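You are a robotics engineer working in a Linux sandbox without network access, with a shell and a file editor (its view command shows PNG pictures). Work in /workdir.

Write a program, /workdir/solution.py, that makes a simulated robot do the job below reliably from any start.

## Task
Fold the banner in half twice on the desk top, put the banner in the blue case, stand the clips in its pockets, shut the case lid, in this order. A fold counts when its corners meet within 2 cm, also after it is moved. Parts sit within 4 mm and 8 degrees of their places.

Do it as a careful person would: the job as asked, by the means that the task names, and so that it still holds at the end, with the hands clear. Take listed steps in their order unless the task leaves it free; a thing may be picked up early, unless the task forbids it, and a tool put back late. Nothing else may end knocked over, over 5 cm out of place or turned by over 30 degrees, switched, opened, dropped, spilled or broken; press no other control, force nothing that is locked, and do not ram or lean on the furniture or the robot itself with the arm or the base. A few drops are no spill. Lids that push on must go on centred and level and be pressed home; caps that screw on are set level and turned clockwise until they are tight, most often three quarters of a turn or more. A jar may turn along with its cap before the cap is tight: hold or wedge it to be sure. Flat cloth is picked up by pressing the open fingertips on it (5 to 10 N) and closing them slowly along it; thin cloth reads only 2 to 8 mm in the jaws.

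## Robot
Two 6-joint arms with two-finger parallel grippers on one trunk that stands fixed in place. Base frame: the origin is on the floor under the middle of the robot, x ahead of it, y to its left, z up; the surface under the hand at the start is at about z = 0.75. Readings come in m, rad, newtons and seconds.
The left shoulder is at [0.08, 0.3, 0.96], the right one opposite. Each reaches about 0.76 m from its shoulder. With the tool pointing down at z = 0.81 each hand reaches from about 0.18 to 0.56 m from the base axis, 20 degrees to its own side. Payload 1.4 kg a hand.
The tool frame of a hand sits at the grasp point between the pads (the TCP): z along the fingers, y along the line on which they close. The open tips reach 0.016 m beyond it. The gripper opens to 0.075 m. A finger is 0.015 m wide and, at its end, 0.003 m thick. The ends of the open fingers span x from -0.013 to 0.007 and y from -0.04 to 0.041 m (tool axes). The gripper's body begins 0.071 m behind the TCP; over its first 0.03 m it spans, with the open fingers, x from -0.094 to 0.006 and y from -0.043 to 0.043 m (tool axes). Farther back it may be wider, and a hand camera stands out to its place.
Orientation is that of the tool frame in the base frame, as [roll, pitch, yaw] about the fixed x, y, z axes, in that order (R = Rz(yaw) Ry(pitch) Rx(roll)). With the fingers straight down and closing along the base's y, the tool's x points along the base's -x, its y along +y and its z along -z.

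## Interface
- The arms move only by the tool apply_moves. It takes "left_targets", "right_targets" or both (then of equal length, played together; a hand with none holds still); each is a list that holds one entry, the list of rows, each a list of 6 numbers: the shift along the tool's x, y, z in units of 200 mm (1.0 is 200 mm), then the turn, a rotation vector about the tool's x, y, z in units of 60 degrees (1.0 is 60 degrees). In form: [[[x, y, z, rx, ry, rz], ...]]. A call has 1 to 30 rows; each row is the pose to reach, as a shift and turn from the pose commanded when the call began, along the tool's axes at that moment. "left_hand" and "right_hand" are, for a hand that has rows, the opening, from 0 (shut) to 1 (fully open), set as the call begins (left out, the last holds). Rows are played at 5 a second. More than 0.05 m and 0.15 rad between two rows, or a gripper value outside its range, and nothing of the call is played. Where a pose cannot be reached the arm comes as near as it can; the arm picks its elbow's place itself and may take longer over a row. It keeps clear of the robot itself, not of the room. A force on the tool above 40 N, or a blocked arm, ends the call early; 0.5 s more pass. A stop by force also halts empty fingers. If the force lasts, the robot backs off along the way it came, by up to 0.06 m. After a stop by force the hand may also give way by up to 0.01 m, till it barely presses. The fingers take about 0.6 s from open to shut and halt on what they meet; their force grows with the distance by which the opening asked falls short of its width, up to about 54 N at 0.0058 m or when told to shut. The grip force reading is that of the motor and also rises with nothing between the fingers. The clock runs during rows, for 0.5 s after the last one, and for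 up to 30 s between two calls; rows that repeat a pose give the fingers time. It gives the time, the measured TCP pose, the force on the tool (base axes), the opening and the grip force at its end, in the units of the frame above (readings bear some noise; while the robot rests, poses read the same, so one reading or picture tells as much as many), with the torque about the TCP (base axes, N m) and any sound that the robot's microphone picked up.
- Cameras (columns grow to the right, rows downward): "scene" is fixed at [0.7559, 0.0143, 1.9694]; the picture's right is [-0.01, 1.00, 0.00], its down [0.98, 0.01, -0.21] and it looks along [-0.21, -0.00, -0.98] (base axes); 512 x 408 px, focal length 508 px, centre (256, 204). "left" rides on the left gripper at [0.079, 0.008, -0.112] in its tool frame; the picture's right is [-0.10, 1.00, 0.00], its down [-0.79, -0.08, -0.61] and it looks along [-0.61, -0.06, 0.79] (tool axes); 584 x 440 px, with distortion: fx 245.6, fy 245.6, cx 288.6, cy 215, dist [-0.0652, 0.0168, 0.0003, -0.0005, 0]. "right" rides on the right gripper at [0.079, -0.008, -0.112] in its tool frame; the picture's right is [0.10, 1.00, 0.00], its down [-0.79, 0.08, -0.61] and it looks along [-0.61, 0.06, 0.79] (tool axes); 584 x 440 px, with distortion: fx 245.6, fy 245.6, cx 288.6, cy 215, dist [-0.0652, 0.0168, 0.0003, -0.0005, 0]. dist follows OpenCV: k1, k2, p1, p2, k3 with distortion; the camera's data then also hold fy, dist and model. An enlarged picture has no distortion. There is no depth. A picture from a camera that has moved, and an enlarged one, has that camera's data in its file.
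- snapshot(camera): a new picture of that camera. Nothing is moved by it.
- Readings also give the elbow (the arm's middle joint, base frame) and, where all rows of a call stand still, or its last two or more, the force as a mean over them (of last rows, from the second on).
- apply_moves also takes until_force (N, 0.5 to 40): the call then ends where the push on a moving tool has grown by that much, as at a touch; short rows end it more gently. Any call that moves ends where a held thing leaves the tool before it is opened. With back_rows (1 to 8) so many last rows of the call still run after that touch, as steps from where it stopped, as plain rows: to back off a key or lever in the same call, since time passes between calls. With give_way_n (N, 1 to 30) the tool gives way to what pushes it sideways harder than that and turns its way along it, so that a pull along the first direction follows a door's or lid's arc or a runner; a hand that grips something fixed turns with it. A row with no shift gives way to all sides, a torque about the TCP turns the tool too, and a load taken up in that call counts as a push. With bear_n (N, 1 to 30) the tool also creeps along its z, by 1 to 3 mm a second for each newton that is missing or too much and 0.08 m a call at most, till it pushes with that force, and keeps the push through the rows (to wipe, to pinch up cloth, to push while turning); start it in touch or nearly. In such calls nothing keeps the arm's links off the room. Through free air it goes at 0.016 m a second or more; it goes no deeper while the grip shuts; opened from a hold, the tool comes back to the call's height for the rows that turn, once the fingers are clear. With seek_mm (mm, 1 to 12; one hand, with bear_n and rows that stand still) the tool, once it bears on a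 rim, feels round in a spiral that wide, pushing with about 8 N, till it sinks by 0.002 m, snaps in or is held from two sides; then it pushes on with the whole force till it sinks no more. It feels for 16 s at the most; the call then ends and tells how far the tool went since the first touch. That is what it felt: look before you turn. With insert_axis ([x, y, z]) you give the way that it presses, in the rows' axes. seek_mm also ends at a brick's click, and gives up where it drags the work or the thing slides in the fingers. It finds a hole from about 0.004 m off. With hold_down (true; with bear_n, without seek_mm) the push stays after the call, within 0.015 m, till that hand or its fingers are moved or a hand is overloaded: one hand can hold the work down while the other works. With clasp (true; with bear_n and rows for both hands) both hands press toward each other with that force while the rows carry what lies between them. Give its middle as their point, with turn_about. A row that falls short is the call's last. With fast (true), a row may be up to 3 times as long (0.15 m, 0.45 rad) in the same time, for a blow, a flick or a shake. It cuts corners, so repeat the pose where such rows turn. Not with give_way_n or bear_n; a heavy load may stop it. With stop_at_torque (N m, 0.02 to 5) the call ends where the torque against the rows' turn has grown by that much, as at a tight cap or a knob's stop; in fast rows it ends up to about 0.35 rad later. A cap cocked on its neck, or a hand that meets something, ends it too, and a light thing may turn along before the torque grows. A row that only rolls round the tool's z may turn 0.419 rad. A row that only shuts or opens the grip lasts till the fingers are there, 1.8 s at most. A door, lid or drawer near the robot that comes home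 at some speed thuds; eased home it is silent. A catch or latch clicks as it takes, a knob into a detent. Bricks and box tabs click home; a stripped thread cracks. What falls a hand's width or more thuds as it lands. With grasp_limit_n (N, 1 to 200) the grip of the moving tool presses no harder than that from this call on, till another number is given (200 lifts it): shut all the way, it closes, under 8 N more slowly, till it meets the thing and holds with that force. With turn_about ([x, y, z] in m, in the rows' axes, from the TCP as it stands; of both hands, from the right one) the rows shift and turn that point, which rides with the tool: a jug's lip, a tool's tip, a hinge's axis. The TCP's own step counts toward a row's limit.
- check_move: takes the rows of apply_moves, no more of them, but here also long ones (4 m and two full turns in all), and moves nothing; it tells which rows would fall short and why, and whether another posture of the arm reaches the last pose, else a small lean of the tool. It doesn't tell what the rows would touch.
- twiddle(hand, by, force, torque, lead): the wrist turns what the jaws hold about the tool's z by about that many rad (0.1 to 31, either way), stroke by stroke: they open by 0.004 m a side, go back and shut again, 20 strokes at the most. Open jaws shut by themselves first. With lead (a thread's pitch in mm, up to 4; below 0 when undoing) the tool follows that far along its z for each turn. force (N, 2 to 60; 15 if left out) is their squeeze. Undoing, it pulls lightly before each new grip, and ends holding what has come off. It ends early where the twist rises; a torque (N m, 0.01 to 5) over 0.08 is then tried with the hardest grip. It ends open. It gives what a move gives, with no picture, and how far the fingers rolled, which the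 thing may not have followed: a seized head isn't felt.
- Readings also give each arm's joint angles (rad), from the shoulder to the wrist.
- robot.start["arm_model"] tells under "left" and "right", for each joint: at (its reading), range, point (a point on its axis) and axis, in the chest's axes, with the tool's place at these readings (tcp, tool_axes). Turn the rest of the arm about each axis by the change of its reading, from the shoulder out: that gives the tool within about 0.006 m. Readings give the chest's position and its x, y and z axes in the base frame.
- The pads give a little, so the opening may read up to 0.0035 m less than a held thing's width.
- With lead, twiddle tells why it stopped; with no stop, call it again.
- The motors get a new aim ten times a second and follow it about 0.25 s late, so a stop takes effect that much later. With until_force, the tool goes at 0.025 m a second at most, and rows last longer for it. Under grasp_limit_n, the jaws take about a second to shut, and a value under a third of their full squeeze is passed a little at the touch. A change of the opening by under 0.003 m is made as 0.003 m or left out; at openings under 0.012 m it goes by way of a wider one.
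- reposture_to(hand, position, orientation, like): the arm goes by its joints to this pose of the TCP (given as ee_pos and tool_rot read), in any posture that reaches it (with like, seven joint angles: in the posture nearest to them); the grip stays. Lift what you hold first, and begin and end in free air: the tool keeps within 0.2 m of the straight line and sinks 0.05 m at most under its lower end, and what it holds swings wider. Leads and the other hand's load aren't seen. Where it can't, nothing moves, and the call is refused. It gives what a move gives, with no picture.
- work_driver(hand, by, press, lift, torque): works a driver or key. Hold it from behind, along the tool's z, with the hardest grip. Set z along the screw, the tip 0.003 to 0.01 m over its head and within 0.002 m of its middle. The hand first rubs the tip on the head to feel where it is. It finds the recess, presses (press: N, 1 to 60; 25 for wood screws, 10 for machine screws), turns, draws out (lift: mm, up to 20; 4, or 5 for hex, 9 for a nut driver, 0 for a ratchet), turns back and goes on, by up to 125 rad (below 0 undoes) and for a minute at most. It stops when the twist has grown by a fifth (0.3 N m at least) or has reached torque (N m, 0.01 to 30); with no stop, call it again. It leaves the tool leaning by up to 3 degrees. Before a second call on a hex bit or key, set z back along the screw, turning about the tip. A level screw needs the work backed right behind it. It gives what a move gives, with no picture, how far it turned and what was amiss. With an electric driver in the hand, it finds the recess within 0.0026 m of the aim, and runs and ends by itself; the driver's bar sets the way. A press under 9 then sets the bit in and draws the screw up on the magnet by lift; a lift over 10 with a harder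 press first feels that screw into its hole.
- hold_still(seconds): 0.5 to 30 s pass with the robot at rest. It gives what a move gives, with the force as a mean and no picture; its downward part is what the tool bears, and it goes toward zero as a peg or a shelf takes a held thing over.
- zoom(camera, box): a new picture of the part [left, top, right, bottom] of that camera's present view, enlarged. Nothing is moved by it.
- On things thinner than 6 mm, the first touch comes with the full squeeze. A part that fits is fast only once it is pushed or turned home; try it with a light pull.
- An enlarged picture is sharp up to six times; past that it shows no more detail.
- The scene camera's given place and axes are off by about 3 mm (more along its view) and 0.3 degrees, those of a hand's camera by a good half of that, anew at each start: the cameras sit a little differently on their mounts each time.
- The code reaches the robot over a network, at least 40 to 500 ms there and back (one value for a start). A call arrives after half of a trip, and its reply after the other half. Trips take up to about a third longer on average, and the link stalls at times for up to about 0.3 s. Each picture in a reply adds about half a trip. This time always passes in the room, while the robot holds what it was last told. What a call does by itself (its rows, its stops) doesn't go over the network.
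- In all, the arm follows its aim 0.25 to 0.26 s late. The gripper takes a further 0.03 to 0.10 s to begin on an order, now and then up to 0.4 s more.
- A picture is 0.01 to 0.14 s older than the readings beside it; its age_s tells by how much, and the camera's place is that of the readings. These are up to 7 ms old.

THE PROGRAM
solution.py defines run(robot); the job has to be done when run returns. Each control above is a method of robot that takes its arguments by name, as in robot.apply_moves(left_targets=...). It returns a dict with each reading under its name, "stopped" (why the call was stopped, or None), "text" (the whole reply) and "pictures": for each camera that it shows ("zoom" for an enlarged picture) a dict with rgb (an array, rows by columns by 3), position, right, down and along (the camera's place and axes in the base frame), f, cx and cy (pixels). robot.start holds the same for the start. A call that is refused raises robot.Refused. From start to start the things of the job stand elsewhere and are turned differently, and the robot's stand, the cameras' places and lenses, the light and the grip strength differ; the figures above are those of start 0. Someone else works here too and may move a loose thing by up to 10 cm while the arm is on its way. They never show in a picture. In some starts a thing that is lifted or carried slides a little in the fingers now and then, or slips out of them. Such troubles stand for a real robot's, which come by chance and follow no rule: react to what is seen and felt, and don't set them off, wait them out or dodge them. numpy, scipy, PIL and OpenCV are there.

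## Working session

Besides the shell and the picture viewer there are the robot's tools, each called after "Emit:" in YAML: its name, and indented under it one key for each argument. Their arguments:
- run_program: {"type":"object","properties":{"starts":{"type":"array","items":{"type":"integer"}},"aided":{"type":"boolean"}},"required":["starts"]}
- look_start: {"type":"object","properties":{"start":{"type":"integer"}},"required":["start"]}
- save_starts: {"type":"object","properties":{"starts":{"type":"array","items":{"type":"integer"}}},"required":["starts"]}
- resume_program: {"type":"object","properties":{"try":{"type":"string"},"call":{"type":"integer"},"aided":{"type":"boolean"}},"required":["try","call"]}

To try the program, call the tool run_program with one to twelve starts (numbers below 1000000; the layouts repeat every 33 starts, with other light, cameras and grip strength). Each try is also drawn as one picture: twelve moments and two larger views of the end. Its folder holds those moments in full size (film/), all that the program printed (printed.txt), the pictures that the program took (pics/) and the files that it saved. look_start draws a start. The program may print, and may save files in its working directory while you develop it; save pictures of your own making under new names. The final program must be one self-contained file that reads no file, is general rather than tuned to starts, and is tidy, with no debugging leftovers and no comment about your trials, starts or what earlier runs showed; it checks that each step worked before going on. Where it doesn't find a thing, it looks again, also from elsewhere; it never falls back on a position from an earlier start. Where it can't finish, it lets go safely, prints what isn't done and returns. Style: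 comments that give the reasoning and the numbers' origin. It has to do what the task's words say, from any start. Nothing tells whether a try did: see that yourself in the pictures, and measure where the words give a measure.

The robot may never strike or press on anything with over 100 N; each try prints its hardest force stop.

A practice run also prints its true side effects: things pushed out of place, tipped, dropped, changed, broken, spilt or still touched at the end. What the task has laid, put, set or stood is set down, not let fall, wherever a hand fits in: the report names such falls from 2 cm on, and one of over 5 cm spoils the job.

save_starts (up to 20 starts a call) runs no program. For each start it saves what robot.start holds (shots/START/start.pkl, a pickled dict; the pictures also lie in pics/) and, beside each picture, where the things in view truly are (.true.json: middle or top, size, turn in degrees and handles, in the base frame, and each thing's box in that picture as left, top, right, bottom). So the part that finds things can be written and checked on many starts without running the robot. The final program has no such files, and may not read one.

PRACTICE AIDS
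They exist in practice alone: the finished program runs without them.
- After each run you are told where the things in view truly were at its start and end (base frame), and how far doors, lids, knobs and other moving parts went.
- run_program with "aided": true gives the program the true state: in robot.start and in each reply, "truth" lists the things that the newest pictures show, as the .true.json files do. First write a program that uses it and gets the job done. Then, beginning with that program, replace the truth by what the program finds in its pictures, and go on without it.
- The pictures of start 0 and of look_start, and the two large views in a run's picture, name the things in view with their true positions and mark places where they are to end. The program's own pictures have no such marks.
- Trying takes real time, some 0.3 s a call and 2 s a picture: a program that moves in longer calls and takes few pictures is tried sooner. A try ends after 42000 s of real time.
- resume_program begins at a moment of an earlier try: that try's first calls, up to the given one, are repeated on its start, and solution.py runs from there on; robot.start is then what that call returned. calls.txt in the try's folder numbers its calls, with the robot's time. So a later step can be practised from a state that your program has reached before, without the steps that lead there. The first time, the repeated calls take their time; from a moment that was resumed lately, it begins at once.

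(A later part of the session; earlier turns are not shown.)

```bash
cd /workdir && cat src/50_cloth.py src/55_spread.py
```

```text
# ---------------------------------------------------------------------------------------------
# Handling cloth
# ---------------------------------------------------------------------------------------------

PINCH_DEPTH = 0.02  # the arm gives about 0.4 N for each millimetre, so this presses with some 8 N
LAYER = 0.002  # the height of the cloth as it lies
SWING = 0.115  # of a shake: about the longest row that the arm takes
HANG_BACK = 0.065  # the banner hangs this far before the place to which its lower edge is drawn
# Kinds of pinch: the angle from a tip's inward direction at which the fingers best close, how far off that they may be,
# and what a radian off costs. Closing along an edge raises a pleat, which runs in from that edge as a fold does.
ROUGH = (0.0, 1.4, 1.0)
SPIKE = (np.pi / 2, 1.6, 1.5)
PLEAT = (np.pi / 2, 0.25, 5.0)
MIDDLE = (np.pi / 2, 0.1, 0.0)
PLEAT_INSET = 0.016  # the fingers' middle keeps this far inside an edge along which they close
# Openings: a small pinch takes no other layer of a heap along, a larger one more surely raises a loop from flat cloth.
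ON_HEAP, ON_TIP, ON_FLAT = 0.04, 0.048, 0.06


class Pinch:
    """A way for a hand to pinch the cloth at a tip of its outline.

    One fingertip stands on the cloth, the other on the desk just outside it. The hand follows inward as they close,
    so the first stays where it is and the second pushes all layers up between them.
    Closing across a tip, the hand stays where it is.
    """

    def __init__(self, hand, tip, yaw, tilt, opening):
        self.hand, self.tip, self.yaw, self.tilt, self.opening = hand, tip, yaw, tilt, opening
        closing = across(heading(yaw))
        self.closing = closing if closing @ tip.inward >= 0 else -closing
        straight = self.closing @ tip.inward
        self.scoop = min(1.0, np.sqrt(2) * straight) if straight > 0.25 else 0.0
        aside = min(PLEAT_INSET / np.sin(tip.angle / 2), 0.024) * (tip.inward - straight * self.closing)
        # The outer finger starts 7 mm outside the edge that it pushes.
        self.inset = self.scoop * (opening / 2 - 0.007) * self.closing + aside
        self.sweep = self.scoop * opening / 2 * self.closing
        self.cost, self.shift, self.depth = 0.0, np.zeros(2), 0.0
        self.slip, self.floor = np.zeros(2), 0.0  # where the fingertips read while they press

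    @property
    def anchor(self):
        """The place on the cloth that the fingertips hold."""
        return self.tip.place + self.inset + self.sweep + self.slip

    def keep_behind(self, edge):
        """Move in so that no finger goes over the desk's edge, where it would catch. Returns by how much."""
        short = max(0.0, edge + 0.015 + abs(self.closing[0]) * self.opening / 2 - self.tip.place[0] - self.inset[0])
        self.inset = self.inset + [short, 0]
        return short

    def pose(self, rise, shift=(0, 0), shut=0.0):
        """The pose with the fingertips this far above the desk, once the fingers have shut by that share."""
        # The inner fingertip stands higher by a layer, so that the outer one stays on the desk.
        lean = self.scoop * LAYER / max(self.opening * (1 - shut), 0.02)
        axes = turn(np.append(-across(self.closing), 0) * lean) @ tool(self.yaw, self.tilt)
        return at(self.tip.place + self.inset + shift + shut * self.sweep, rise) - TIP * axes[:, 2], axes


class Grasp:
    """Both hands holding the banner: their axes in a lane along x, how far left of its middle each is, the cloth's drop."""

    def __init__(self, axes, lefts, drop):
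        self.axes, self.lefts, self.drop = axes, lefts, drop

    @classmethod
    def of(cls, pinches, drop):
        """The grasp that keeps these pinches as they are to the cloth."""
        end = Lane.behind([p.tip for p in pinches])
        return cls({p.hand: tool(p.yaw - end.slant, p.tilt) for p in pinches},
                   {p.hand: (p.anchor - end.origin) @ end.left - 0.001 * SIDE[p.hand] for p in pinches}, drop)

    @property
    def span(self):
        return self.lefts["left"] - self.lefts["right"]

    def spanning(self, span):
        return Grasp(self.axes, {hand: left + SIDE[hand] * (span - self.span) / 2 for hand, left in self.lefts.items()}, self.drop)

    def turned(self, slant, lean):
        return {hand: yawed(slant) @ turn([0, lean, 0]) @ axes for hand, axes in self.axes.items()}

    def poses(self, lane, ahead, height, lean=0.0):
        """The hands' poses at a station: this far along a lane and above the desk, the wrists leaning ahead by so much."""
        return both_at({hand: at(lane.point(ahead, left), height) for hand, left in self.lefts.items()}, self.turned(lane.slant, lean))


class ClothPlanner(Crew):
    """Chooses pinches and lanes that the arms can manage. Costs count roughly in radians of awkwardness."""

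    def pinch_choices(self, hand, tip, opening, kind=None):
        """The pinches that the arm can make at a tip, best first. A narrow tip is simply taken between the fingers."""
        best, leeway, price = kind or (ROUGH if tip.angle > np.radians(50) else SPIKE)
        out, choices = outward(hand, tip.place), []
        askews = [askew for askew in np.arange(-7, 9) * np.pi / 16 if abs(abs(askew) - best) < leeway]
        for askew, side in product(askews, (-1, 1)):
            yaw, off = out + wrap(bearing(tip.inward) + askew + side * np.pi / 2 - out), abs(askew) - best
            for tilt in (0, 0.15, 0.3, 0.45, 0.6, 0.75, -0.2, -0.4) if abs(yaw - out) < JOINT_HIGH[5] else ():
                pinch = Pinch(hand, tip, yaw, tilt, opening)
                pinch.cost = price * abs(off) + 0.2 * abs(yaw - out) + 2 * abs(tilt) + 40 * pinch.keep_behind(self.edge)
                if self.can_make(pinch):
                    choices.append(pinch)
        return sorted(choices, key=lambda pinch: pinch.cost)

    def can_make(self, pinch):
        hand, down = pinch.hand, pinch.pose(0)
        return (all(joint_room(hand, *pose) > 0.08 for pose in (pinch.pose(-0.015, shut=1), pinch.pose(0.04), down))
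                and off_trunk(hand, pinch.pose(-PINCH_DEPTH)) > TRUNK_ROOM - 0.005 and self.case.clearance(hand, down) > 0.01
                and off_desk(hand, down) > 0.008
                and min(self.case.clearance(hand, pose, walls=False) for pose in (down, pinch.pose(0.1))) > 0.03)

    def pairs(self, tips, *how):
        """The two hands' pinches at these tips that leave room between the arms, best first, one for each pair of yaws."""
        choices, yaws = [self.pinch_choices(hand, tip, *how) for hand, tip in zip(HANDS, tips)], set()
        for pair in sorted(product(*choices), key=pinching_cost)[:1500]:
            if (pair[0].yaw, pair[1].yaw) not in yaws and all(
                    between_arms({p.hand: p.pose(rise, shut=shut) for p in pair}) > ARM_ROOM for rise, shut in ((0, 1), (0.05, 0))):
                yaws.add((pair[0].yaw, pair[1].yaw))
                yield pair

    def best_pair(self, ends, *how):
        """The best pinches at any of these pairs of tips, or None."""
        return min((pair for tips in ends for pair in islice(self.pairs(tips, *how), 1)), key=pinching_cost, default=None)

    def lanes(self, widths, depth, slants, backs=(0.06,)):
        """Lanes between the case and the row of clips for a cloth with this near and far width and this depth.

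        It stays behind the desk's edge by one of backs, and as far from the robot's beam, which the hands' cameras would meet.
        """
        beside, lanes = self.case.place[1] + CASE_HALF, []
        for slant, back in product(slants, backs):
            spots = np.array([Lane([0, 0], slant).point(ahead, side * width / 2) for ahead, width in zip((0, depth), widths) for side in (1, -1)])
            for apart in np.arange(0.025, max(0.59 - np.ptp(spots[:, 1]), 0.05), 0.03):
                origin = [max(self.edge, 0.23) + back, beside + apart] - spots.min(0)
                lanes.append(Lane(origin, slant, 12 * max(0.0, 0.08 - apart) + 0.2 * abs(slant)))
        return sorted(lanes, key=lambda lane: lane.cost)

    def strain(self, grasp, lane, ahead, height, lean=0.0):
        """What a station costs: much where room is lacking, and a little where the hands have to leave the grasp's axes."""
        poses = grasp.poses(lane, ahead, height, lean)
        lacks, bent = [ARM_ROOM - between_arms(poses)], 0.0
        for hand, axes in grasp.turned(lane.slant, lean).items():
            pose = poses[hand]
            lacks += [TRUNK_ROOM - off_trunk(hand, pose), 0.012 - off_desk(hand, pose), 0.1 * (0.05 - joint_room(hand, *pose)),
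                      0.03 - self.case.clearance(hand, pose, walls=False), 0.015 - self.case.clearance(hand, pose)]
            bent += norm(turn_between(pose[1], axes))
        return 200 * np.maximum(lacks, 0).sum() + bent * (1.5 if height < 0.03 else 0.2)

    def best_lane(self, grasp, lanes, stations, onward, least=np.inf):
        """The cheapest lane, or None if none costs under least, and its cost.

        For a lane, stations gives those on the way to it, and onward the cost of the next step there.
        """
        best = None
        for lane in lanes:
            cost = lane.cost
            for station in stations(lane):
                cost += self.strain(grasp, *station) if cost < least else 0
            cost += onward(lane) if cost < least else 0
            if cost < least:
                best, least = lane, cost
        return best, least


def pinching_cost(pinches):
    return sum(pinch.cost for pinch in pinches) if pinches else 10.0


class ClothHands(ClothPlanner):
    """The moves that spreading, folding and stowing have in common."""

    def holds(self, hand, least=0.0004):
        """Shut on nothing the jaws read up to 1 mm, mostly 0; a layer adds about 0.8 mm."""
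        return least < self.arms.gap(hand) < 0.025

    def look(self):
        self.park()
        views = map(self.eyes.banner, chain([None], self.other_views()))
        view = next((view for view in views if view.found), None)
        if view is None:
            raise Trouble("the banner is not to be seen on the desk")
        dbg_view(view, self)
        return view

    def pinch(self, pinches, flat=False):
        """Make these pinches; one that comes up empty is made once more, larger. Returns whether all hold."""
        arms, open_hands = self.arms, list(pinches)
        if self.travel({p.hand: p.pose(0.04) for p in pinches}, {p.hand: p.opening for p in pinches}, 0.12, wait=1):
            return False
        for _ in range(2):
            if self._press_and_close(open_hands):
                return False
            open_hands = [p for p in open_hands if not self.holds(p.hand, 0.0011)]
            if not open_hands:
                return True
            for p in open_hands:
                vars(p).update(vars(Pinch(p.hand, p.tip, p.yaw, p.tilt, min(p.opening + 0.015, FULL_GAP))))
                p.inset = p.inset + (0 if flat else 0.012) * p.tip.inward
                p.keep_behind(self.edge)
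            arms.grip({p.hand: p.opening for p in open_hands})
            arms.follow({p.hand: [p.pose(0.04)] for p in open_hands}, 0.1, wait=1)
        return False

    def _press(self, pinches):
        """Press the fingertips down from just above. Returns why it was stopped, if it was."""
        arms = self.arms
        stopped = arms.follow({p.hand: [p.pose(0.014)] for p in pinches}, 0.1, wait=1)
        for p in pinches:
            # Going on the same way, the joints keep the same lag, so what is off here can be taken out on the way down.
            lag = p.pose(0.014)[0] - arms.pose(p.hand)[0]
            p.shift, p.depth = lag[:2], PINCH_DEPTH - min(lag[2], 0)
        return stopped or arms.follow({p.hand: [p.pose(-p.depth, p.shift)] for p in pinches}, 0.07)

    def _slide_fingers(self, pinches):
        """Shut the pressing fingers in steps. Returns why it was stopped, if it was."""
        for share in (1 / 3, 2 / 3, 1):
            stopped = self.arms.play({p.hand: [p.pose(-p.depth, p.shift, share)] for p in pinches},
                                     {p.hand: p.opening * (1 - share) for p in pinches}, grasp_limit_n=30)
            # Cloth that shifts between the fingers is reported as lost; whether it is shows in the end.
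            if stopped and "left the tool" not in stopped:
                return stopped
        return None

    def _press_and_close(self, pinches):
        arms, stopped = self.arms, self._press(pinches)
        if stopped:
            return stopped
        for p in pinches:
            off = arms.pose(p.hand)[0] - p.pose(0)[0]
            p.slip, p.floor = off[:2], off[2]
        dbg_pinch(self, pinches, 'press')
        stopped = self._slide_fingers(pinches)
        dbg_pinch(self, pinches, 'shut')
        arms.follow({p.hand: [p.pose(0.025, shut=1)] for p in pinches}, 0.12, {p.hand: 0 for p in pinches}, wait=1,
                    despite=FALSE_ALARMS + ("left the tool",))
        dbg_pinch(self, pinches, 'up')
        return stopped

    def release(self, ways, opening=0.06):
        """Open the fingers, each hand going its way meanwhile so that the pinched loop can unroll there, and lift them."""
        arms, starts = self.arms, dict(self.arms.aim)
        for share in (0.5, 1):
            # Where the closing line slopes, the hand rises by what the lower finger would sink.
            shifts = {hand: share * opening / 2 * np.append(way, abs(starts[hand][1][2, 1])) for hand, way in ways.items()}
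            arms.play({hand: [within_reach(hand, (starts[hand][0] + shift, starts[hand][1]), ELBOW_BENT)] for hand, shift in shifts.items()},
                      dict.fromkeys(ways, share * opening), despite=FALSE_ALARMS + ("left the tool",))
        arms.follow({hand: [within_reach(hand, raised(arms.aim[hand], 0.05), ELBOW_BENT)] for hand in ways}, 0.1)

    def let_go(self):
        """Set down what the hands hold, in the middle of the free desk if it hangs from them, and draw them back."""
        arms = self.arms
        holding = [hand for hand in HANDS if self.holds(hand)]
        if any(fingertips(arms.pose(hand))[2] > DESK_Z + 0.045 for hand in holding):
            self.park([hand for hand in HANDS if hand not in holding])
            lane = Lane([max(self.edge + 0.1, 0.32), self.case.place[1] + 0.38], 0.0)
            height = max(arms.aim[hand][0][2] for hand in holding) - DESK_Z
            grasp = Grasp(dict.fromkeys(HANDS, POINTING_DOWN), {hand: 0.11 * SIDE[hand] for hand in HANDS}, height)
            path = [grasp.poses(lane, 0.12 * (1 - share), share * height + 0.015) for share in (0.8, 0.4, 0)]
            arms.follow({hand: [poses[hand] for poses in path] for hand in holding}, 0.2)
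        shut = [hand for hand in HANDS if arms.gap(hand) < 0.025 and stride(arms.aim[hand], PARKED[hand]) > 0.01]
        if shut:
            arms.grip(dict.fromkeys(shut, 0.04))
        self.park()

    def carry(self, stations, speed=0.2, **options):
< truncated lines 266-296 >
...e hanging cloth: it whips, and layers that cling fall open."""
        rows = {hand: [within_reach(hand, (self.arms.aim[hand][0] + swing * share, self.arms.aim[hand][1]))
                       for share in (1, 0) * 5] for hand, swing in swings.items()}
        return not self.arms.play(rows, wait=8) and all(map(self.holds, swings))

    def shake_out(self, lane):
        return self.shake({hand: np.append(SWING * lane.ahead - 0.005 * SIDE[hand] * lane.left, -0.02) for hand in HANDS})
# ---------------------------------------------------------------------------------------------
# Spreading the banner out
# ---------------------------------------------------------------------------------------------

DIAGONAL = np.hypot(LONG, SHORT)
GRIP_INSET = 0.02  # a pinched corner is held about this far in
DROPS = {LONG: SHORT - GRIP_INSET, DIAGONAL: LONG * SHORT / DIAGONAL}
APEX_ASIDE = (LONG**2 - SHORT**2) / (2 * DIAGONAL)  # of the free corners from the diagonal's middle
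PLEAT_HEIGHT = 0.022  # of the cloth that stands between the fingers
HEM = 0.042  # a pleat this far behind a corner leaves the corner itself free
PATIENCE = 1800  # seconds after which the banner is given up; spreading and folding it once take about 400
BEAM_X = 0.163  # the front of the beam that carries the arms


def length_held(span):
    """Which of the banner's lengths is taken to lie between hands that have it taut this far apart."""
    return DIAGONAL if span > LONG - 0.01 else LONG


class Spreader(ClothHands):
    """Opens the heap out: by a corner, then by the diagonal, then by a long side.

    Each time the banner is hung and laid down again, the part that hung lowest trails behind, smooth and easy to take.
    """

    def __init__(self, arms, eyes):
        super().__init__(arms, eyes)
        self.tried = []

    def take_any(self, view):
        """Pinch the tip that is most like a corner. Returns the hand that holds it, or None."""
        def unlikeness(tip):
            return tip.angle - 5 * norm(tip.place - view.middle)

        tips = sorted(view.tips, key=unlikeness)[:4] + [view.tip_toward([-1, side]) for side in (-1, 0, 1)]
        choices = [choice for tip, hand in product(tips, HANDS) for choice in self.pinch_choices(hand, tip, ON_HEAP)[:1]]
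        # A tip that has been tried in vain gives way to another.
        pinch = min(choices, default=None, key=lambda choice: unlikeness(choice.tip) + 0.3 * choice.cost + 0.3 * (choice.hand == "right")
                    + sum(norm(choice.tip.place - place) < 0.03 for place in self.tried))
        if pinch is None:
            raise Trouble("the banner is out of reach")
        self.tried.append(pinch.tip.place)
        return pinch.hand if self.pinch([pinch]) else None

    def take_trailing(self, hand, expected, most_unlike):
        """Pinch the corner that trails about there, while the other hand keeps its hold. Returns whether that worked."""
        other = self.arms.aim[OTHER[hand]]

        def unlikeness(tip):
            return 10 * norm(tip.place - expected.place) + abs(wrap(bearing(tip.inward) - bearing(expected.inward))) + max(tip.angle - 1.7, 0)

        def tip_in(view):
            dbg_view(view, self)
            tips = view.tips + [view.tip_toward(-expected.inward)] if view.found else []
            return min((tip for tip in tips if view.seen[tip.index] and unlikeness(tip) < most_unlike), key=unlikeness, default=None)

        self.park([hand])
        tip = tip_in(self.eyes.banner())
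        if tip is None:
            # The arm that holds may hide it from the scene camera.
            above = at(np.maximum(expected.place - [0.03, 0], [0.29, -1]), 0.2)
            hovers = [upright(hand, above, outward(hand, above) + twist) for twist in (0, 0.4, -0.4, 0.8, -0.8)]
            hover = max(hovers, key=lambda pose: round(min(between_arms({hand: pose, OTHER[hand]: other}), 2 * ARM_ROOM), 2))
            if not self.travel({hand: hover}, {hand: FULL_GAP}, 0.12, wait=2):
                tip = tip_in(self.eyes.banner_near(hand, expected.place, LAYER, 0.22))
        if tip is None:
            return False
        log('trailing', hand[0], 'exp', mm(expected.place), 'off', mm(tip.place - expected.place), 'from holder', mm(norm(tip.place - other[0][:2])), round(unlikeness(tip), 1))
        choices = [choice for choice in self.pinch_choices(hand, tip, ON_TIP)[:40] if all(
            between_arms({hand: choice.pose(rise), OTHER[hand]: other}) > ARM_ROOM for rise in (0, 0.1))]
        return bool(choices) and self.pinch(choices[:1])

    def take_tail(self, holder):
        """Hung by any point, the banner's lowest point is a corner: lay that down sideways for the other hand to take."""
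        arms, way = self.arms, np.array([0.0, SIDE[holder]])
        # Clear of the case, and where one hand can hold it high and the other reach it.
        beside = self.case.place[1]
        y = max(beside + 0.19, -0.13) if holder == "left" else np.clip(beside + 0.4, 0.03, 0.22)
        place = np.array([max(self.edge + 0.12, 0.36), y])

        def station(point, height, lean=0.0):
            # Leaning the way it goes, the hand leaves room over the tail.
            axes = turn(np.append(across(way), 0) * lean) @ tool(outward(holder, point))
            return fingertips_at(holder, at(point, height), axes)

        midway = (fingertips(arms.aim[holder])[:2] + place + 0.1 * way) / 2
        if arms.go(holder, station(midway, 0.3), station(place, 0.53), speed=0.3, wait=2):
            return False
        if not self.shake({holder: np.append(SWING * way, -0.03)}):
            return False
        dbg_hung(self, 'single', holder)
        path = [station(place + along * way, height, lean) for along, height, lean in ((0.1, 0.42, 0), (0.26, 0.28, 0.3), (0.38, 0.2, 0.6))]
        if arms.go(holder, *path, speed=0.3) or not self.holds(holder):
            return False
        return self.take_trailing(OTHER[holder], Tip.square(place + 0.04 * way, way), 3.2)

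    @property
    def overhang(self):
        """How far before the desk's edge the banner is let down."""
        return min((self.edge - BEAM_X) * 0.6, 0.05)

    def hanging_lane(self):
        """Where the banner can hang and be shaken clear of the case and of the robot."""
        return Lane([max(self.edge + 0.07, 0.31), max(self.case.place[1] + 0.39, 0.0)], 0.0)

    def stretch(self, grasp):
        """Lift the banner with both hands and draw it taut. Returns the grasp as it is then, or None."""
        lane, height = self.hanging_lane(), grasp.drop + 0.06
        if not self.hang(grasp, lane, -HANG_BACK, height):
            return None
        # The arms are soft: where the hands no longer follow, the cloth is taut.
        while grasp.span < DIAGONAL and grasp.span - self.span() < 0.022:
            grasp = grasp.spanning(grasp.span + 0.025)
            if not self.carry([grasp.poses(lane, -HANG_BACK, height)], 0.1):
                return None
        log('taut', mm(self.span() - 0.008)); dbg_hung(self, 'taut')
        return grasp.spanning(self.span() - 0.008)

    def stretch_corners(self, span):
        """The same for hands that hold a corner each and start this far apart."""
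        aim = self.arms.aim
        slant = bearing(aim["left"][0] - aim["right"][0]) - np.pi / 2
        # Hands that point nearly along their arms take least room; a twisted grip does no harm at this stage.
        axes = {hand: tool(np.clip(wrap(yaw_of(aim[hand][1]) - slant) + 0.4 * SIDE[hand], -0.7, 0.7) - 0.4 * SIDE[hand]) for hand in HANDS}
        grasp = self.stretch(Grasp(axes, {hand: SIDE[hand] * span / 2 for hand in HANDS}, DROPS[LONG]))
        return grasp and Grasp(axes, grasp.lefts, DROPS[length_held(grasp.span)])

    def leave_to(self, holder):
        """The other hand lets go of the hanging banner."""
        self.arms.grip({OTHER[holder]: 0.05})
        self.park([OTHER[holder]])

    def take_diagonal(self, holder):
        """Each hand in turn takes the lowest corner, till the two hold opposite ones. Returns the grasp, or None."""
        # Good holds on the diagonal measured 0.46 to 0.49 m; in the end a worse one will do.
        for least in (0.45, 0.44, 0.41, 0.0):
            grasp = self.take_tail(holder) and self.stretch_corners(0.33)
            if not grasp or grasp.span > least:
                return grasp
            holder = OTHER[holder]
            self.leave_to(holder)

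    @lru_cache(None)
    def ease_when_flat(self, x, y, ahead):
        """What it costs to take the banner this far behind its near edge, which is laid to (x, y) or comes to lie a little beyond."""
        lanes = Lane([x, y], 0.0), Lane([x + 0.02, y + 0.01], 0.07)
        return np.mean([pinching_cost(self.best_pair([lane.sides(ahead, LONG)], ON_FLAT, PLEAT)) for lane in lanes])

    def plan_lay(self, grasp, next_pinches):
        """The best lane in which to lay the banner down, away from the robot, to be pinched next at these depths."""
        widths = (LONG, LONG) if length_held(grasp.span) == LONG else (0, grasp.span)
        lane, cost = self.best_lane(grasp, self.lanes(widths, grasp.drop, [0.0], (0.035, 0.06, 0.085)), lambda lane: [(lane, grasp.drop, 0.012)],
                                    lambda lane: sum(self.ease_when_flat(*lane.origin, ahead) for ahead in next_pinches))
        log('lane', mm(lane.origin), round(lane.slant, 2), 'cost', round(cost, 1))
        return lane

    def lay(self, grasp, next_pinches):
        """Shake the banner and lay it down. Returns the lane, or None.

        Its lower edge goes down between the robot and the desk and is drawn up over the desk's edge,
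        which opens corners that are bent under.
        """
        lane, drop = self.plan_lay(grasp, next_pinches), grasp.drop
        aloft = Lane([self.hanging_lane().origin[0], lane.origin[1]], 0.0)
        if not (self.carry([grasp.poses(aloft, -HANG_BACK, drop + 0.07)]) and self.shake_out(aloft)):
            return None
        dbg_hung(self, 'shaken')
        brink = self.edge - lane.origin[0]
        gap = brink - self.overhang
        stations = [(gap, drop - 0.08), (brink + 0.05, drop - 0.11), (0.6 * drop, 0.07), (drop - 0.035, 0.03), (drop, 0.012)]
        laid = (self.carry([grasp.poses(lane, gap, drop + 0.04)], 0.12, wait=5)
                and self.carry([grasp.poses(lane, *station) for station in stations], [0.12, 0.12, 0.15, 0.12, 0.08]))
        return lane if laid else None

    def upper_corner(self, lane):
        """For the banner laid down by its diagonal: the hand on whose side the upper layer's free corner lies, and about where.

        Only one face is printed, with a stripe along each short side, so just one of the two layers shows a stripe:
        the upper one if the middle, where they overlap, shows print too.
        """
        view = self.eyes.banner()
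        if view.found:
            lane = Lane(lane.point(lane.local(view.line - lane.origin)[:, 0].min()), lane.slant)
        striped = max(HANDS, key=lambda hand: view.printed(lane, (0, 0.1), sorted([0.02 * SIDE[hand], 0.25 * SIDE[hand]])))
        # The middle's share of print measured over 0.16 on the front and under 0.02 on the back.
        hand = striped if view.printed(lane, (0.13, 0.3), (-0.08, 0.08)) > 0.07 else OTHER[striped]
        dbg_view(view, self); log('upper', hand, 'striped', striped, round(view.printed(lane, (0.13, 0.3), (-0.08, 0.08)), 2))
        return hand, Tip.square(lane.point(0.015, SIDE[hand] * APEX_ASIDE), lane.ahead)

    def open_out(self, view):
        """Take the heap up and lay it down by a long side. A hand that took the lower layer's corner would twist it."""
        holder = self.take_any(view)
        grasp = holder and self.take_diagonal(holder)
        for _ in range(3):
            by_side = grasp and length_held(grasp.span) == LONG
            lane = grasp and self.lay(grasp, [HEM] if by_side else [])
            if not lane:
                break
            if by_side:
                self.release(dict.fromkeys(HANDS, 0.6 * lane.ahead), 0.05)
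                break
            taker, corner = self.upper_corner(lane)
            self.release({taker: 0.6 * lane.ahead}, 0.05)
            grasp = self.take_trailing(taker, corner, 2.4) and self.stretch_corners(0.27)
            if grasp and grasp.span < SHORT + 0.01:
                self.leave_to(OTHER[taker])
                grasp = self.take_diagonal(OTHER[taker])
        self.let_go()

    def turn_over(self, pinches):
        """Lay the banner down anew by a pleat behind each near corner, so that its far edge trails and is drawn flat.

        A pinched corner stays creased; these are only turned up in a hem, which falls open when it next hangs.
        """
        grasp = self.pinch(pinches, flat=True) and self.stretch(Grasp.of(pinches, SHORT - HEM - PLEAT_HEIGHT))
        lane = grasp and self.lay(grasp, [HEM, SHORT / 2])
        if lane:
            self.release(dict.fromkeys(HANDS, lane.ahead), 0.04)
        self.let_go()
        return bool(lane)

    def measure(self, slant=0.0):
        """The banner as a sheet, from a picture that it fills."""
        line = self.look().line
        low, high = line.min(0) - 0.03, line.max(0) + 0.03
        return Sheet(BannerView(self.eyes.desk(low, high), low, high), slant)

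    @staticmethod
    def is_open(sheet):
        """Whether the banner lies in one layer but for its edges, with a long side toward the robot."""
        return (sheet.view.area > 0.55 * LONG * SHORT and -0.06 < sheet.width - LONG < 0.02
                and all(55 < np.degrees(corner.angle) < 130 for corner in sheet.near))

    @staticmethod
    def is_smooth(sheet, most_lack):
        """Whether its near edge has its whole length and two whole corners."""
        return sheet.width > LONG - 0.012 and all(corner.lack < most_lack and 80 < np.degrees(corner.angle) < 103 for corner in sheet.near)

    def spread(self, make_room):
        """Returns the sheet once both long edges in turn have lain smooth toward the robot."""
        turns, smooth, self.tried = 0, False, []
        while self.arms.state["time"] < PATIENCE:
            make_room()
            sheet = self.measure(); dbg_sheet(self, sheet)
            # Blur takes up to 5 mm off a whole corner; one that is turned in lacks 11 mm or more.
            was_smooth, smooth = smooth, self.is_open(sheet) and self.is_smooth(sheet, 0.007 + 0.001 * turns)
            if smooth and was_smooth and sheet.depths.min() > SHORT - HEM - 0.03:
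                return sheet
            pinches = turns < 6 and self.is_open(sheet) and self.best_pair([sheet.on_sides(HEM)], ON_FLAT, PLEAT)
            log('ROUND', 'turn' if pinches else 'diagonal', smooth)
            if pinches:
                turns, smooth = turns + 1, self.turn_over(pinches) and smooth
            else:
                turns, smooth = 0, False
                self.open_out(self.look())
        raise Trouble("the banner would not lie or fold neatly")
```

```bash
cd /workdir && sed -n 262,298p src/50_cloth.py; cat src/60_fold.py
```

```text
            arms.grip(dict.fromkeys(shut, 0.04))
        self.park()

    def carry(self, stations, speed=0.2, **options):
        """Both hands through a list of pairs of poses. Returns whether both still hold."""
        stopped = self.arms.follow({hand: [station[hand] for station in stations] for hand in HANDS}, speed, **options)
        return not stopped and all(map(self.holds, HANDS))

    def span(self):
        return norm(fingertips(self.arms.pose("left")) - fingertips(self.arms.pose("right")))

    def hands_lane(self):
        """The lane that starts midway between the hands, square to the line through them."""
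        left, right = (fingertips(self.arms.aim[hand])[:2] for hand in HANDS)
        return Lane((left + right) / 2, wrap(bearing(left - right) - np.pi / 2))

    def hang(self, grasp, lane, ahead, height, speed=0.25):
        """Lift what both hands hold off the desk to a station, turning the pair as they go. Returns whether they hold."""
        starts = [fingertips(self.arms.aim[hand]) for hand in HANDS]
        middle, slant = (starts[0] + starts[1]) / 2, self.hands_lane().slant
        goal = at(lane.point(ahead, np.mean(list(grasp.lefts.values()))), height)
        spans = [norm((starts[0] - starts[1])[:2]), grasp.span]
        before = {hand: yawed(-slant) @ self.arms.aim[hand][1] for hand in HANDS}
        stations = []
        for share in np.linspace(0, 1, 7)[1:]:
            # The pair turns before it is high, where the forearms would be in each other's way.
            turned = min(1.0, 1.5 * share)
            way = Lane((middle + (goal - middle) * share)[:2], slant + (lane.slant - slant) * turned)
            axes = {hand: turn(turn_between(before[hand], grasp.axes[hand]) * turned) @ before[hand] for hand in HANDS}
            lefts = {hand: SIDE[hand] * np.interp(share, [0, 1], spans) / 2 for hand in HANDS}
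            stations.append(Grasp(axes, lefts, 0).poses(way, 0, middle[2] - DESK_Z + (goal[2] - middle[2]) * share**0.8))
        return self.carry(stations, speed)

    def shake(self, swings):
        """Rows to and fro are near the second sway of the hanging cloth: it whips, and layers that cling fall open."""
        rows = {hand: [within_reach(hand, (self.arms.aim[hand][0] + swing * share, self.arms.aim[hand][1]))
                       for share in (1, 0) * 5] for hand, swing in swings.items()}
# ---------------------------------------------------------------------------------------------
# Folding
# ---------------------------------------------------------------------------------------------

OVERDRAW = 0.03  # the folded banner is drawn on by this much while it is laid down, which pulls it straight
CREASE_IN = 0.009  # the fingers' middle keeps this far inside the crease, so that they take it and not the upper layer alone
RIDGE_RISE = 0.0045  # of the fingertips over the flat cloth, which they must not drag along
RIDGE_INSETS = {"left": 0.012, "right": 0.018}  # of the hands' places from the ridge's ends
# Shut on a ridge, the jaws read 1.7 to 2 mm for its outer layer or the crease, 3 mm for both layers, 12 mm if its top is flat.
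RIDGE_GAPS, WEDGED = {"left": 0.0011, "right": 0.0024}, 0.007
SLIDING_GAP = 0.018  # loose round the packet's crease, yet too narrow for it to fall over
LEANS = np.arange(0, 0.76, 0.15)


class Astride:
    """A way for a hand to stand astride a ridge of the cloth, this far along the ridge's lane.

    Two hands on one ridge are so near each other that they have to tilt apart along it and to lean to their own sides.
    """

    def __init__(self, hand, ridge, ahead, opening, tilt, lean):
        self.hand, self.ridge, self.ahead, self.opening, self.tilt, self.lean = hand, ridge, ahead, opening, tilt, lean
        self.axes = yawed(ridge.slant) @ turn([-SIDE[hand] * lean, 0, 0]) @ tool(0, tilt)
        # Where the right hand leans, its higher finger may pass over the inner layer.
        self.cost = (8 if hand == "right" else 1) * lean + 0.4 * abs(tilt)
        self.floor, self.height = 0.0, RIDGE_RISE  # of the flat cloth as this hand feels it, and of the fingertips

    def leaning(self, more):
        return Astride(self.hand, self.ridge, self.ahead, self.opening, self.tilt, self.lean + more)

    def pose(self, height, shut=0.0, back=0.0):
        """The pose with the lowest corner of the fingertips this far above the desk, once they have shut by that share."""
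        corner = (1 - shut) * self.opening / 2 * abs(self.axes[2, 1]) + 0.007 * abs(self.axes[2, 0])
        return at(self.ridge.point(self.ahead - back), height + corner) - TIP * self.axes[:, 2], self.axes


class Folder(Spreader):
    """Each fold: pinch a pleat at both ends of its line and lift it, so that the halves hang down alike, then lay them down.

    The corners are never gripped: they hang free and trail side by side.
    """

    def drawing_up(self, grasp, lane):
        """Stations that let the hanging halves down before the desk's edge, draw them up over it and round into a lane.

        Set down on the desk's top instead, the lower half's edge would often be tucked under.
        """
        drop, inside = grasp.drop, np.sign(lane.slant) * (grasp.span / 2 + PLEAT_INSET)
        pivot = lane.point(-OVERDRAW, inside)
        slants = np.linspace(0, lane.slant, 1 + int(np.ceil(abs(lane.slant) / 0.3)))
        arc = [Lane(pivot - inside * across(heading(slant)), slant) for slant in slants]
        brink = self.edge - arc[0].origin[0]
        # Where the gap before the desk is narrow, the hands lean away from the robot's beam.
        lean = 10 * max(0.0, BEAM_X + 0.045 - self.edge + self.overhang)
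        over = [(brink - self.overhang, drop + 0.04, lean), (brink - self.overhang, drop - 0.04, lean), (brink + 0.3 * drop, drop - 0.045)]
        # The heights follow the curve in which a dragged cloth hangs.
        down = [(0.82 * drop - OVERDRAW / 2, 0.42 * drop), (drop - 0.012, 0.025), (drop, 0.012)]
        return ([(arc[0], *station) for station in over] + [(way, 0.58 * drop, 0.68 * drop) for way in arc]
                + [(lane, *station) for station in down])

    def best_fold_lane(self, grasp, lanes, onward, least=np.inf):
        def hardest(lane):
            stations = self.drawing_up(grasp, lane)
            return stations[-1], stations[-3], stations[-4]

        return self.best_lane(grasp, lanes, hardest, onward, least)

    def lay_folded(self, grasp, lane):
        """Lift the pleat that both hands hold and lay the halves down in the lane. Returns whether they held on."""
        arms, stations = self.arms, self.drawing_up(grasp, lane)
        # Up on the spot at first, so that neither half is rolled over on the desk.
        spot = self.hands_lane()
        if not (self.hang(grasp, Lane(spot.origin, 0.3 * spot.slant), 0, 0.8 * grasp.drop, 0.12)
                and self.hang(grasp, *stations[0][:3]) and self.carry([arms.aim], wait=5)):
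            return False
        dbg_halves(self, 'still', stations[0][0])
        return self.carry([grasp.poses(*station) for station in stations[1:]], 0.1)

    def fold_once(self, sheet):
        """Long side onto long side. Returns the strip if the corners meet, else None."""
        best, least = None, np.inf
        onward = lru_cache(None)(lambda lane: np.mean([pinching_cost(self.ridge_grips(Lane(lane.origin + off, 0.0), SHORT / 2)) for off in (-0.01, 0.01)]))
        lanes = self.lanes((LONG, LONG), SHORT / 2, [0.0], (0.035, 0.06, 0.09, 0.12))
        for pinches in islice(self.pairs(sheet.on_sides(SHORT / 2), ON_FLAT, PLEAT), 8):
            grasp = Grasp.of(pinches, SHORT / 2 - PLEAT_HEIGHT)
            lane, cost = self.best_fold_lane(grasp, lanes, onward, least - pinching_cost(pinches))
            if lane:
                best, least = (pinches, grasp, lane), cost + pinching_cost(pinches)
        log('plan', best and ([(mm(p.tip.place), round(np.degrees(p.yaw)), p.tilt) for p in best[0]], mm(best[2].origin)), round(least, 1))
        laid = best and self.pinch(best[0], flat=True) and max(map(self.arms.gap, HANDS)) < WEDGED and self.lay_folded(*best[1:])
        if laid:
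            dbg_halves(self, 'down', best[2])
            self.release(dict.fromkeys(HANDS, best[2].ahead), 0.04)
        self.let_go()
        strip = laid and self.measure()
        dbg_fold(self, 1, strip, LONG, SHORT / 2)
        return strip if strip and strip.is_neat(LONG, SHORT / 2) else None

    def ways_astride(self, hand, ridge, ahead, opening, tilts, leans):
        """Those that the arm can make, best first."""
        def is_possible(pose):
            return (joint_room(hand, *pose) > 0.08 and off_trunk(hand, pose) > TRUNK_ROOM and off_desk(hand, pose) > 0.008
                    and self.case.clearance(hand, pose, walls=False) > 0.03)

        ways = [Astride(hand, ridge, ahead, opening, tilt, lean) for tilt, lean in product(tilts, leans)]
        return sorted((way for way in ways if is_possible(way.pose(RIDGE_RISE, 1)) and is_possible(way.pose(0.035))), key=lambda way: way.cost)

    def ridge_grips(self, strip, depth):
        """The best pleat at the middle of a strip's crease and the two hands' ways to take its ridge; empty if there are none."""
        crease = strip.ends(depth + PLEAT_INSET - CREASE_IN)[0]
        pleats = [p for p in self.pinch_choices("left", crease, ON_FLAT, MIDDLE) if abs(p.yaw) < 1]
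        ridge = Lane(strip.origin, strip.slant)
        rights = [(right, arm_spheres("right", right.pose(RIDGE_RISE, 1)))
                  for right in self.ways_astride("right", ridge, RIDGE_INSETS["right"], ON_FLAT, LEANS, LEANS[:5])]
        lefts = [(left, [arm_spheres("left", left.pose(*stage)) for stage in ((RIDGE_RISE, 1), (0.03, 0), (0.09, 0))])
                 for left in self.ways_astride("left", ridge, depth - RIDGE_INSETS["left"], ON_FLAT, (-0.3, -0.15, 0, 0.15), LEANS)]
        pairs = [[right, left] for (right, holding), (left, coming) in product(rights, lefts)
                 if all(between_spheres(holding, stage) > ARM_ROOM for stage in coming)]
        return pleats[:1] + min(pairs, key=pinching_cost) if pleats and pairs else []

    def raise_ridge(self, pleat):
        """Pinch the pleat: the strip's halves swing in, and push up a ridge of both layers right across. Returns whether it held."""
        held = self.pinch([pleat], flat=True) and not self.arms.go("left", pleat.pose(pleat.floor + 0.008, shut=1), speed=0.05)
        if held:
            self.release({"left": np.zeros(2)}, 0.04)
        self.let_go()
        return held

    def take_ridge(self, astride):
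        """Shut the fingers on the ridge just above the flat cloth: pressing, they would slide the upper layer over the lower."""
        arms, hand = self.arms, astride.hand
        if self.travel({hand: astride.pose(0.035)}, {hand: astride.opening}, 0.11, wait=1):
            return False
        arms.settle([hand], 0.003, 2)
        dbg_hover(self, hand); log('   hover', hand[0], mm(arms.pose(hand)[0] - arms.aim[hand][0]))
        # The desk is felt for, as the hand's height is known to no better than a centimetre.
        for height in np.arange(0.014, -0.03, -0.005):
            if arms.go(hand, astride.pose(height), speed=0.1):
                return False
            lag = arms.pose(hand)[0][2] - arms.aim[hand][0][2]
            if lag > 0.007:
                break
        astride.floor, astride.height = height + lag, height + lag + RIDGE_RISE
        return self.shut_on(astride, 3)

    def shut_on(self, astride, tries):
        """Returns whether the fingers have all the ridge's layers between them."""
        arms, hand = self.arms, astride.hand
        for attempt in range(tries):
            if attempt:
                # Too high, the fingers miss the inner layer; too low, they lift the flanks and wedge the top flat.
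                astride.height += 0.004 if arms.gap(hand) > WEDGED else -0.002
            arms.go(hand, astride.pose(astride.height), gap=astride.opening, speed=0.05)
            arms.settle([hand], 0.0015, 3)
            dbg_hover(self, hand); log('   risen', mm(astride.height), mm(arms.pose(hand)[0] - arms.aim[hand][0]))
            for shut in np.linspace(0, 1, 1 + int(np.ceil(astride.opening / 0.021)))[1:]:
                arms.play({hand: [astride.pose(astride.height, shut)]}, {hand: (1 - shut) * astride.opening}, wait=int(shut == 1),
                          grasp_limit_n=30, despite=("left the tool",))
                if shut < 1:
                    arms.settle([hand], 0.0025, 2)
            dbg_hover(self, hand); log('   shut', mm(arms.pose(hand)[0] - arms.aim[hand][0]), arms.gap(hand))
            if RIDGE_GAPS[hand] < arms.gap(hand) < WEDGED:
                return True
            dbg_keel(self, 'miss', astride.ridge)
        return False

    def crease_grip(self, grasp, lane):
        """The right hand's best way to stand astride the middle of the packet's crease, tilted to pass the lid; or None."""
        crease = Lane(lane.point(grasp.drop, grasp.lefts["right"] - RIDGE_INSETS["right"]), lane.slant + np.pi / 2)
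        return next(iter(self.ways_astride("right", crease, SHORT / 4, SLIDING_GAP, LEANS[3:], LEANS[:4])), None)

    def ease_of_stowing(self, grasp, lane):
        """What it costs to take the packet by its crease and to steer it into the case, where it lies in a lane."""
        grip = self.crease_grip(grasp, lane)
        aside = lane.point(grasp.drop)[0] - self.case.place[0] - BAY_X
        return grip.cost + 2 * abs(lane.slant + np.pi / 2) + 5 * abs(aside) if grip else np.inf

    def slide_along(self, grip, lane):
        """Let go of the packet, the right hand staying astride its crease and moving to the middle. Returns whether it got there.

        The crease then still stands upright and can be taken with all its layers. Once it has fallen over, any pinch shifts them.
        """
        arms = self.arms
        self.release({"left": lane.ahead}, 0.04)
        self.park(["left"])
        start = grip.pose(grip.height, back=grip.ahead - RIDGE_INSETS["right"])
        if arms.go("right", start, speed=0.06) or arms.grip({"right": SLIDING_GAP}, wait=2, despite=("left the tool",)):
            return False
        dbg_hover(self, 'right'); dbg_spread(self, 'opened', lane)
        return not arms.go("right", grip.pose(grip.height), speed=0.04, wait=2)

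    def check_packet(self, grip, lane):
        """Returns whether the packet's corners lie together, if they show, with the hand at the true middle of its crease.

        Taken off its middle, the packet would trail askew.
        """
        low, high, hand = lane.origin - 0.17, lane.origin + 0.17, fingertips(self.arms.pose("right"))[:2]
        view = BannerView(self.eyes.desk(low, high), low, high)
        if not view.found or not view.seen[lane.local(view.line - lane.origin)[:, 0] < OVERDRAW + 0.08].all():
            dbg_view(view, self); dbg_spread(self, 'FOLD2 unseen', lane)
            return True
        packet = Sheet(view, lane.slant, hand + 0.028 * lane.ahead)
        dbg_fold(self, 2, packet, SHORT / 2, LONG / 2, 0.012); log('   aside', mm(packet.local(hand - packet.origin)), dbg_print(packet))
        grip.ahead -= np.clip(packet.local(hand - packet.origin)[1], -0.04, 0.04)
        return packet.is_neat(SHORT / 2, LONG / 2, 0.012) and not self.arms.go("right", grip.pose(grip.height), speed=0.04)

    def fold_again(self, strip):
        """One end of the strip onto the other. If the corners meet, returns the right hand's stance at the crease, else None.

        From above, the fingers would catch only the upper layer at the open side. So the pleat is begun at the crease,
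        where the layers are one, and stands right across before the hands take it.
        """
        grips = self.ridge_grips(strip, strip.depth)
        if not grips:
            return None
        pleat, right, left = grips
        axes = {"left": tool(np.pi / 2, min(left.tilt, max(right.tilt, 0.45) - 0.75)), "right": tool(np.pi / 2, max(right.tilt, 0.45))}
        grasp = Grasp(axes, dict.fromkeys(HANDS, 0.0), LONG / 2 - PLEAT_HEIGHT).spanning(left.ahead - right.ahead)
        lanes = self.lanes((SHORT / 2, SHORT / 2), LONG / 2, np.arange(-1.5, -0.5, 0.15), (0.04, 0.07, 0.1))
        lane, cost = self.best_fold_lane(grasp, lanes, lambda lane: self.ease_of_stowing(grasp, lane))
        log('plan', pleat.tilt, mm(right.ridge.point(right.ahead)), [(round(k.tilt, 2), round(float(np.arcsin(k.axes[2, 1])), 2)) for k in (left, right)], lane and (mm(lane.origin), round(lane.slant, 2)), round(cost, 1))
        laid = lane and self.raise_ridge(pleat)
        dbg_keel(self, 'ridge', strip)
        # The robot may reckon the left elbow nearer to the right wrist than it is, and hold it back.
        if laid and self.take_ridge(right) and any(map(self.take_ridge, (left, left.leaning(0.2)))) and self.lay_folded(grasp, lane):
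            dbg_halves(self, 'down', lane)
            grip = self.crease_grip(grasp, lane)
            grip.height = right.floor + RIDGE_RISE + LAYER / 2
            if self.slide_along(grip, lane) and self.check_packet(grip, lane):
                return grip
        self.let_go()
        return None
```

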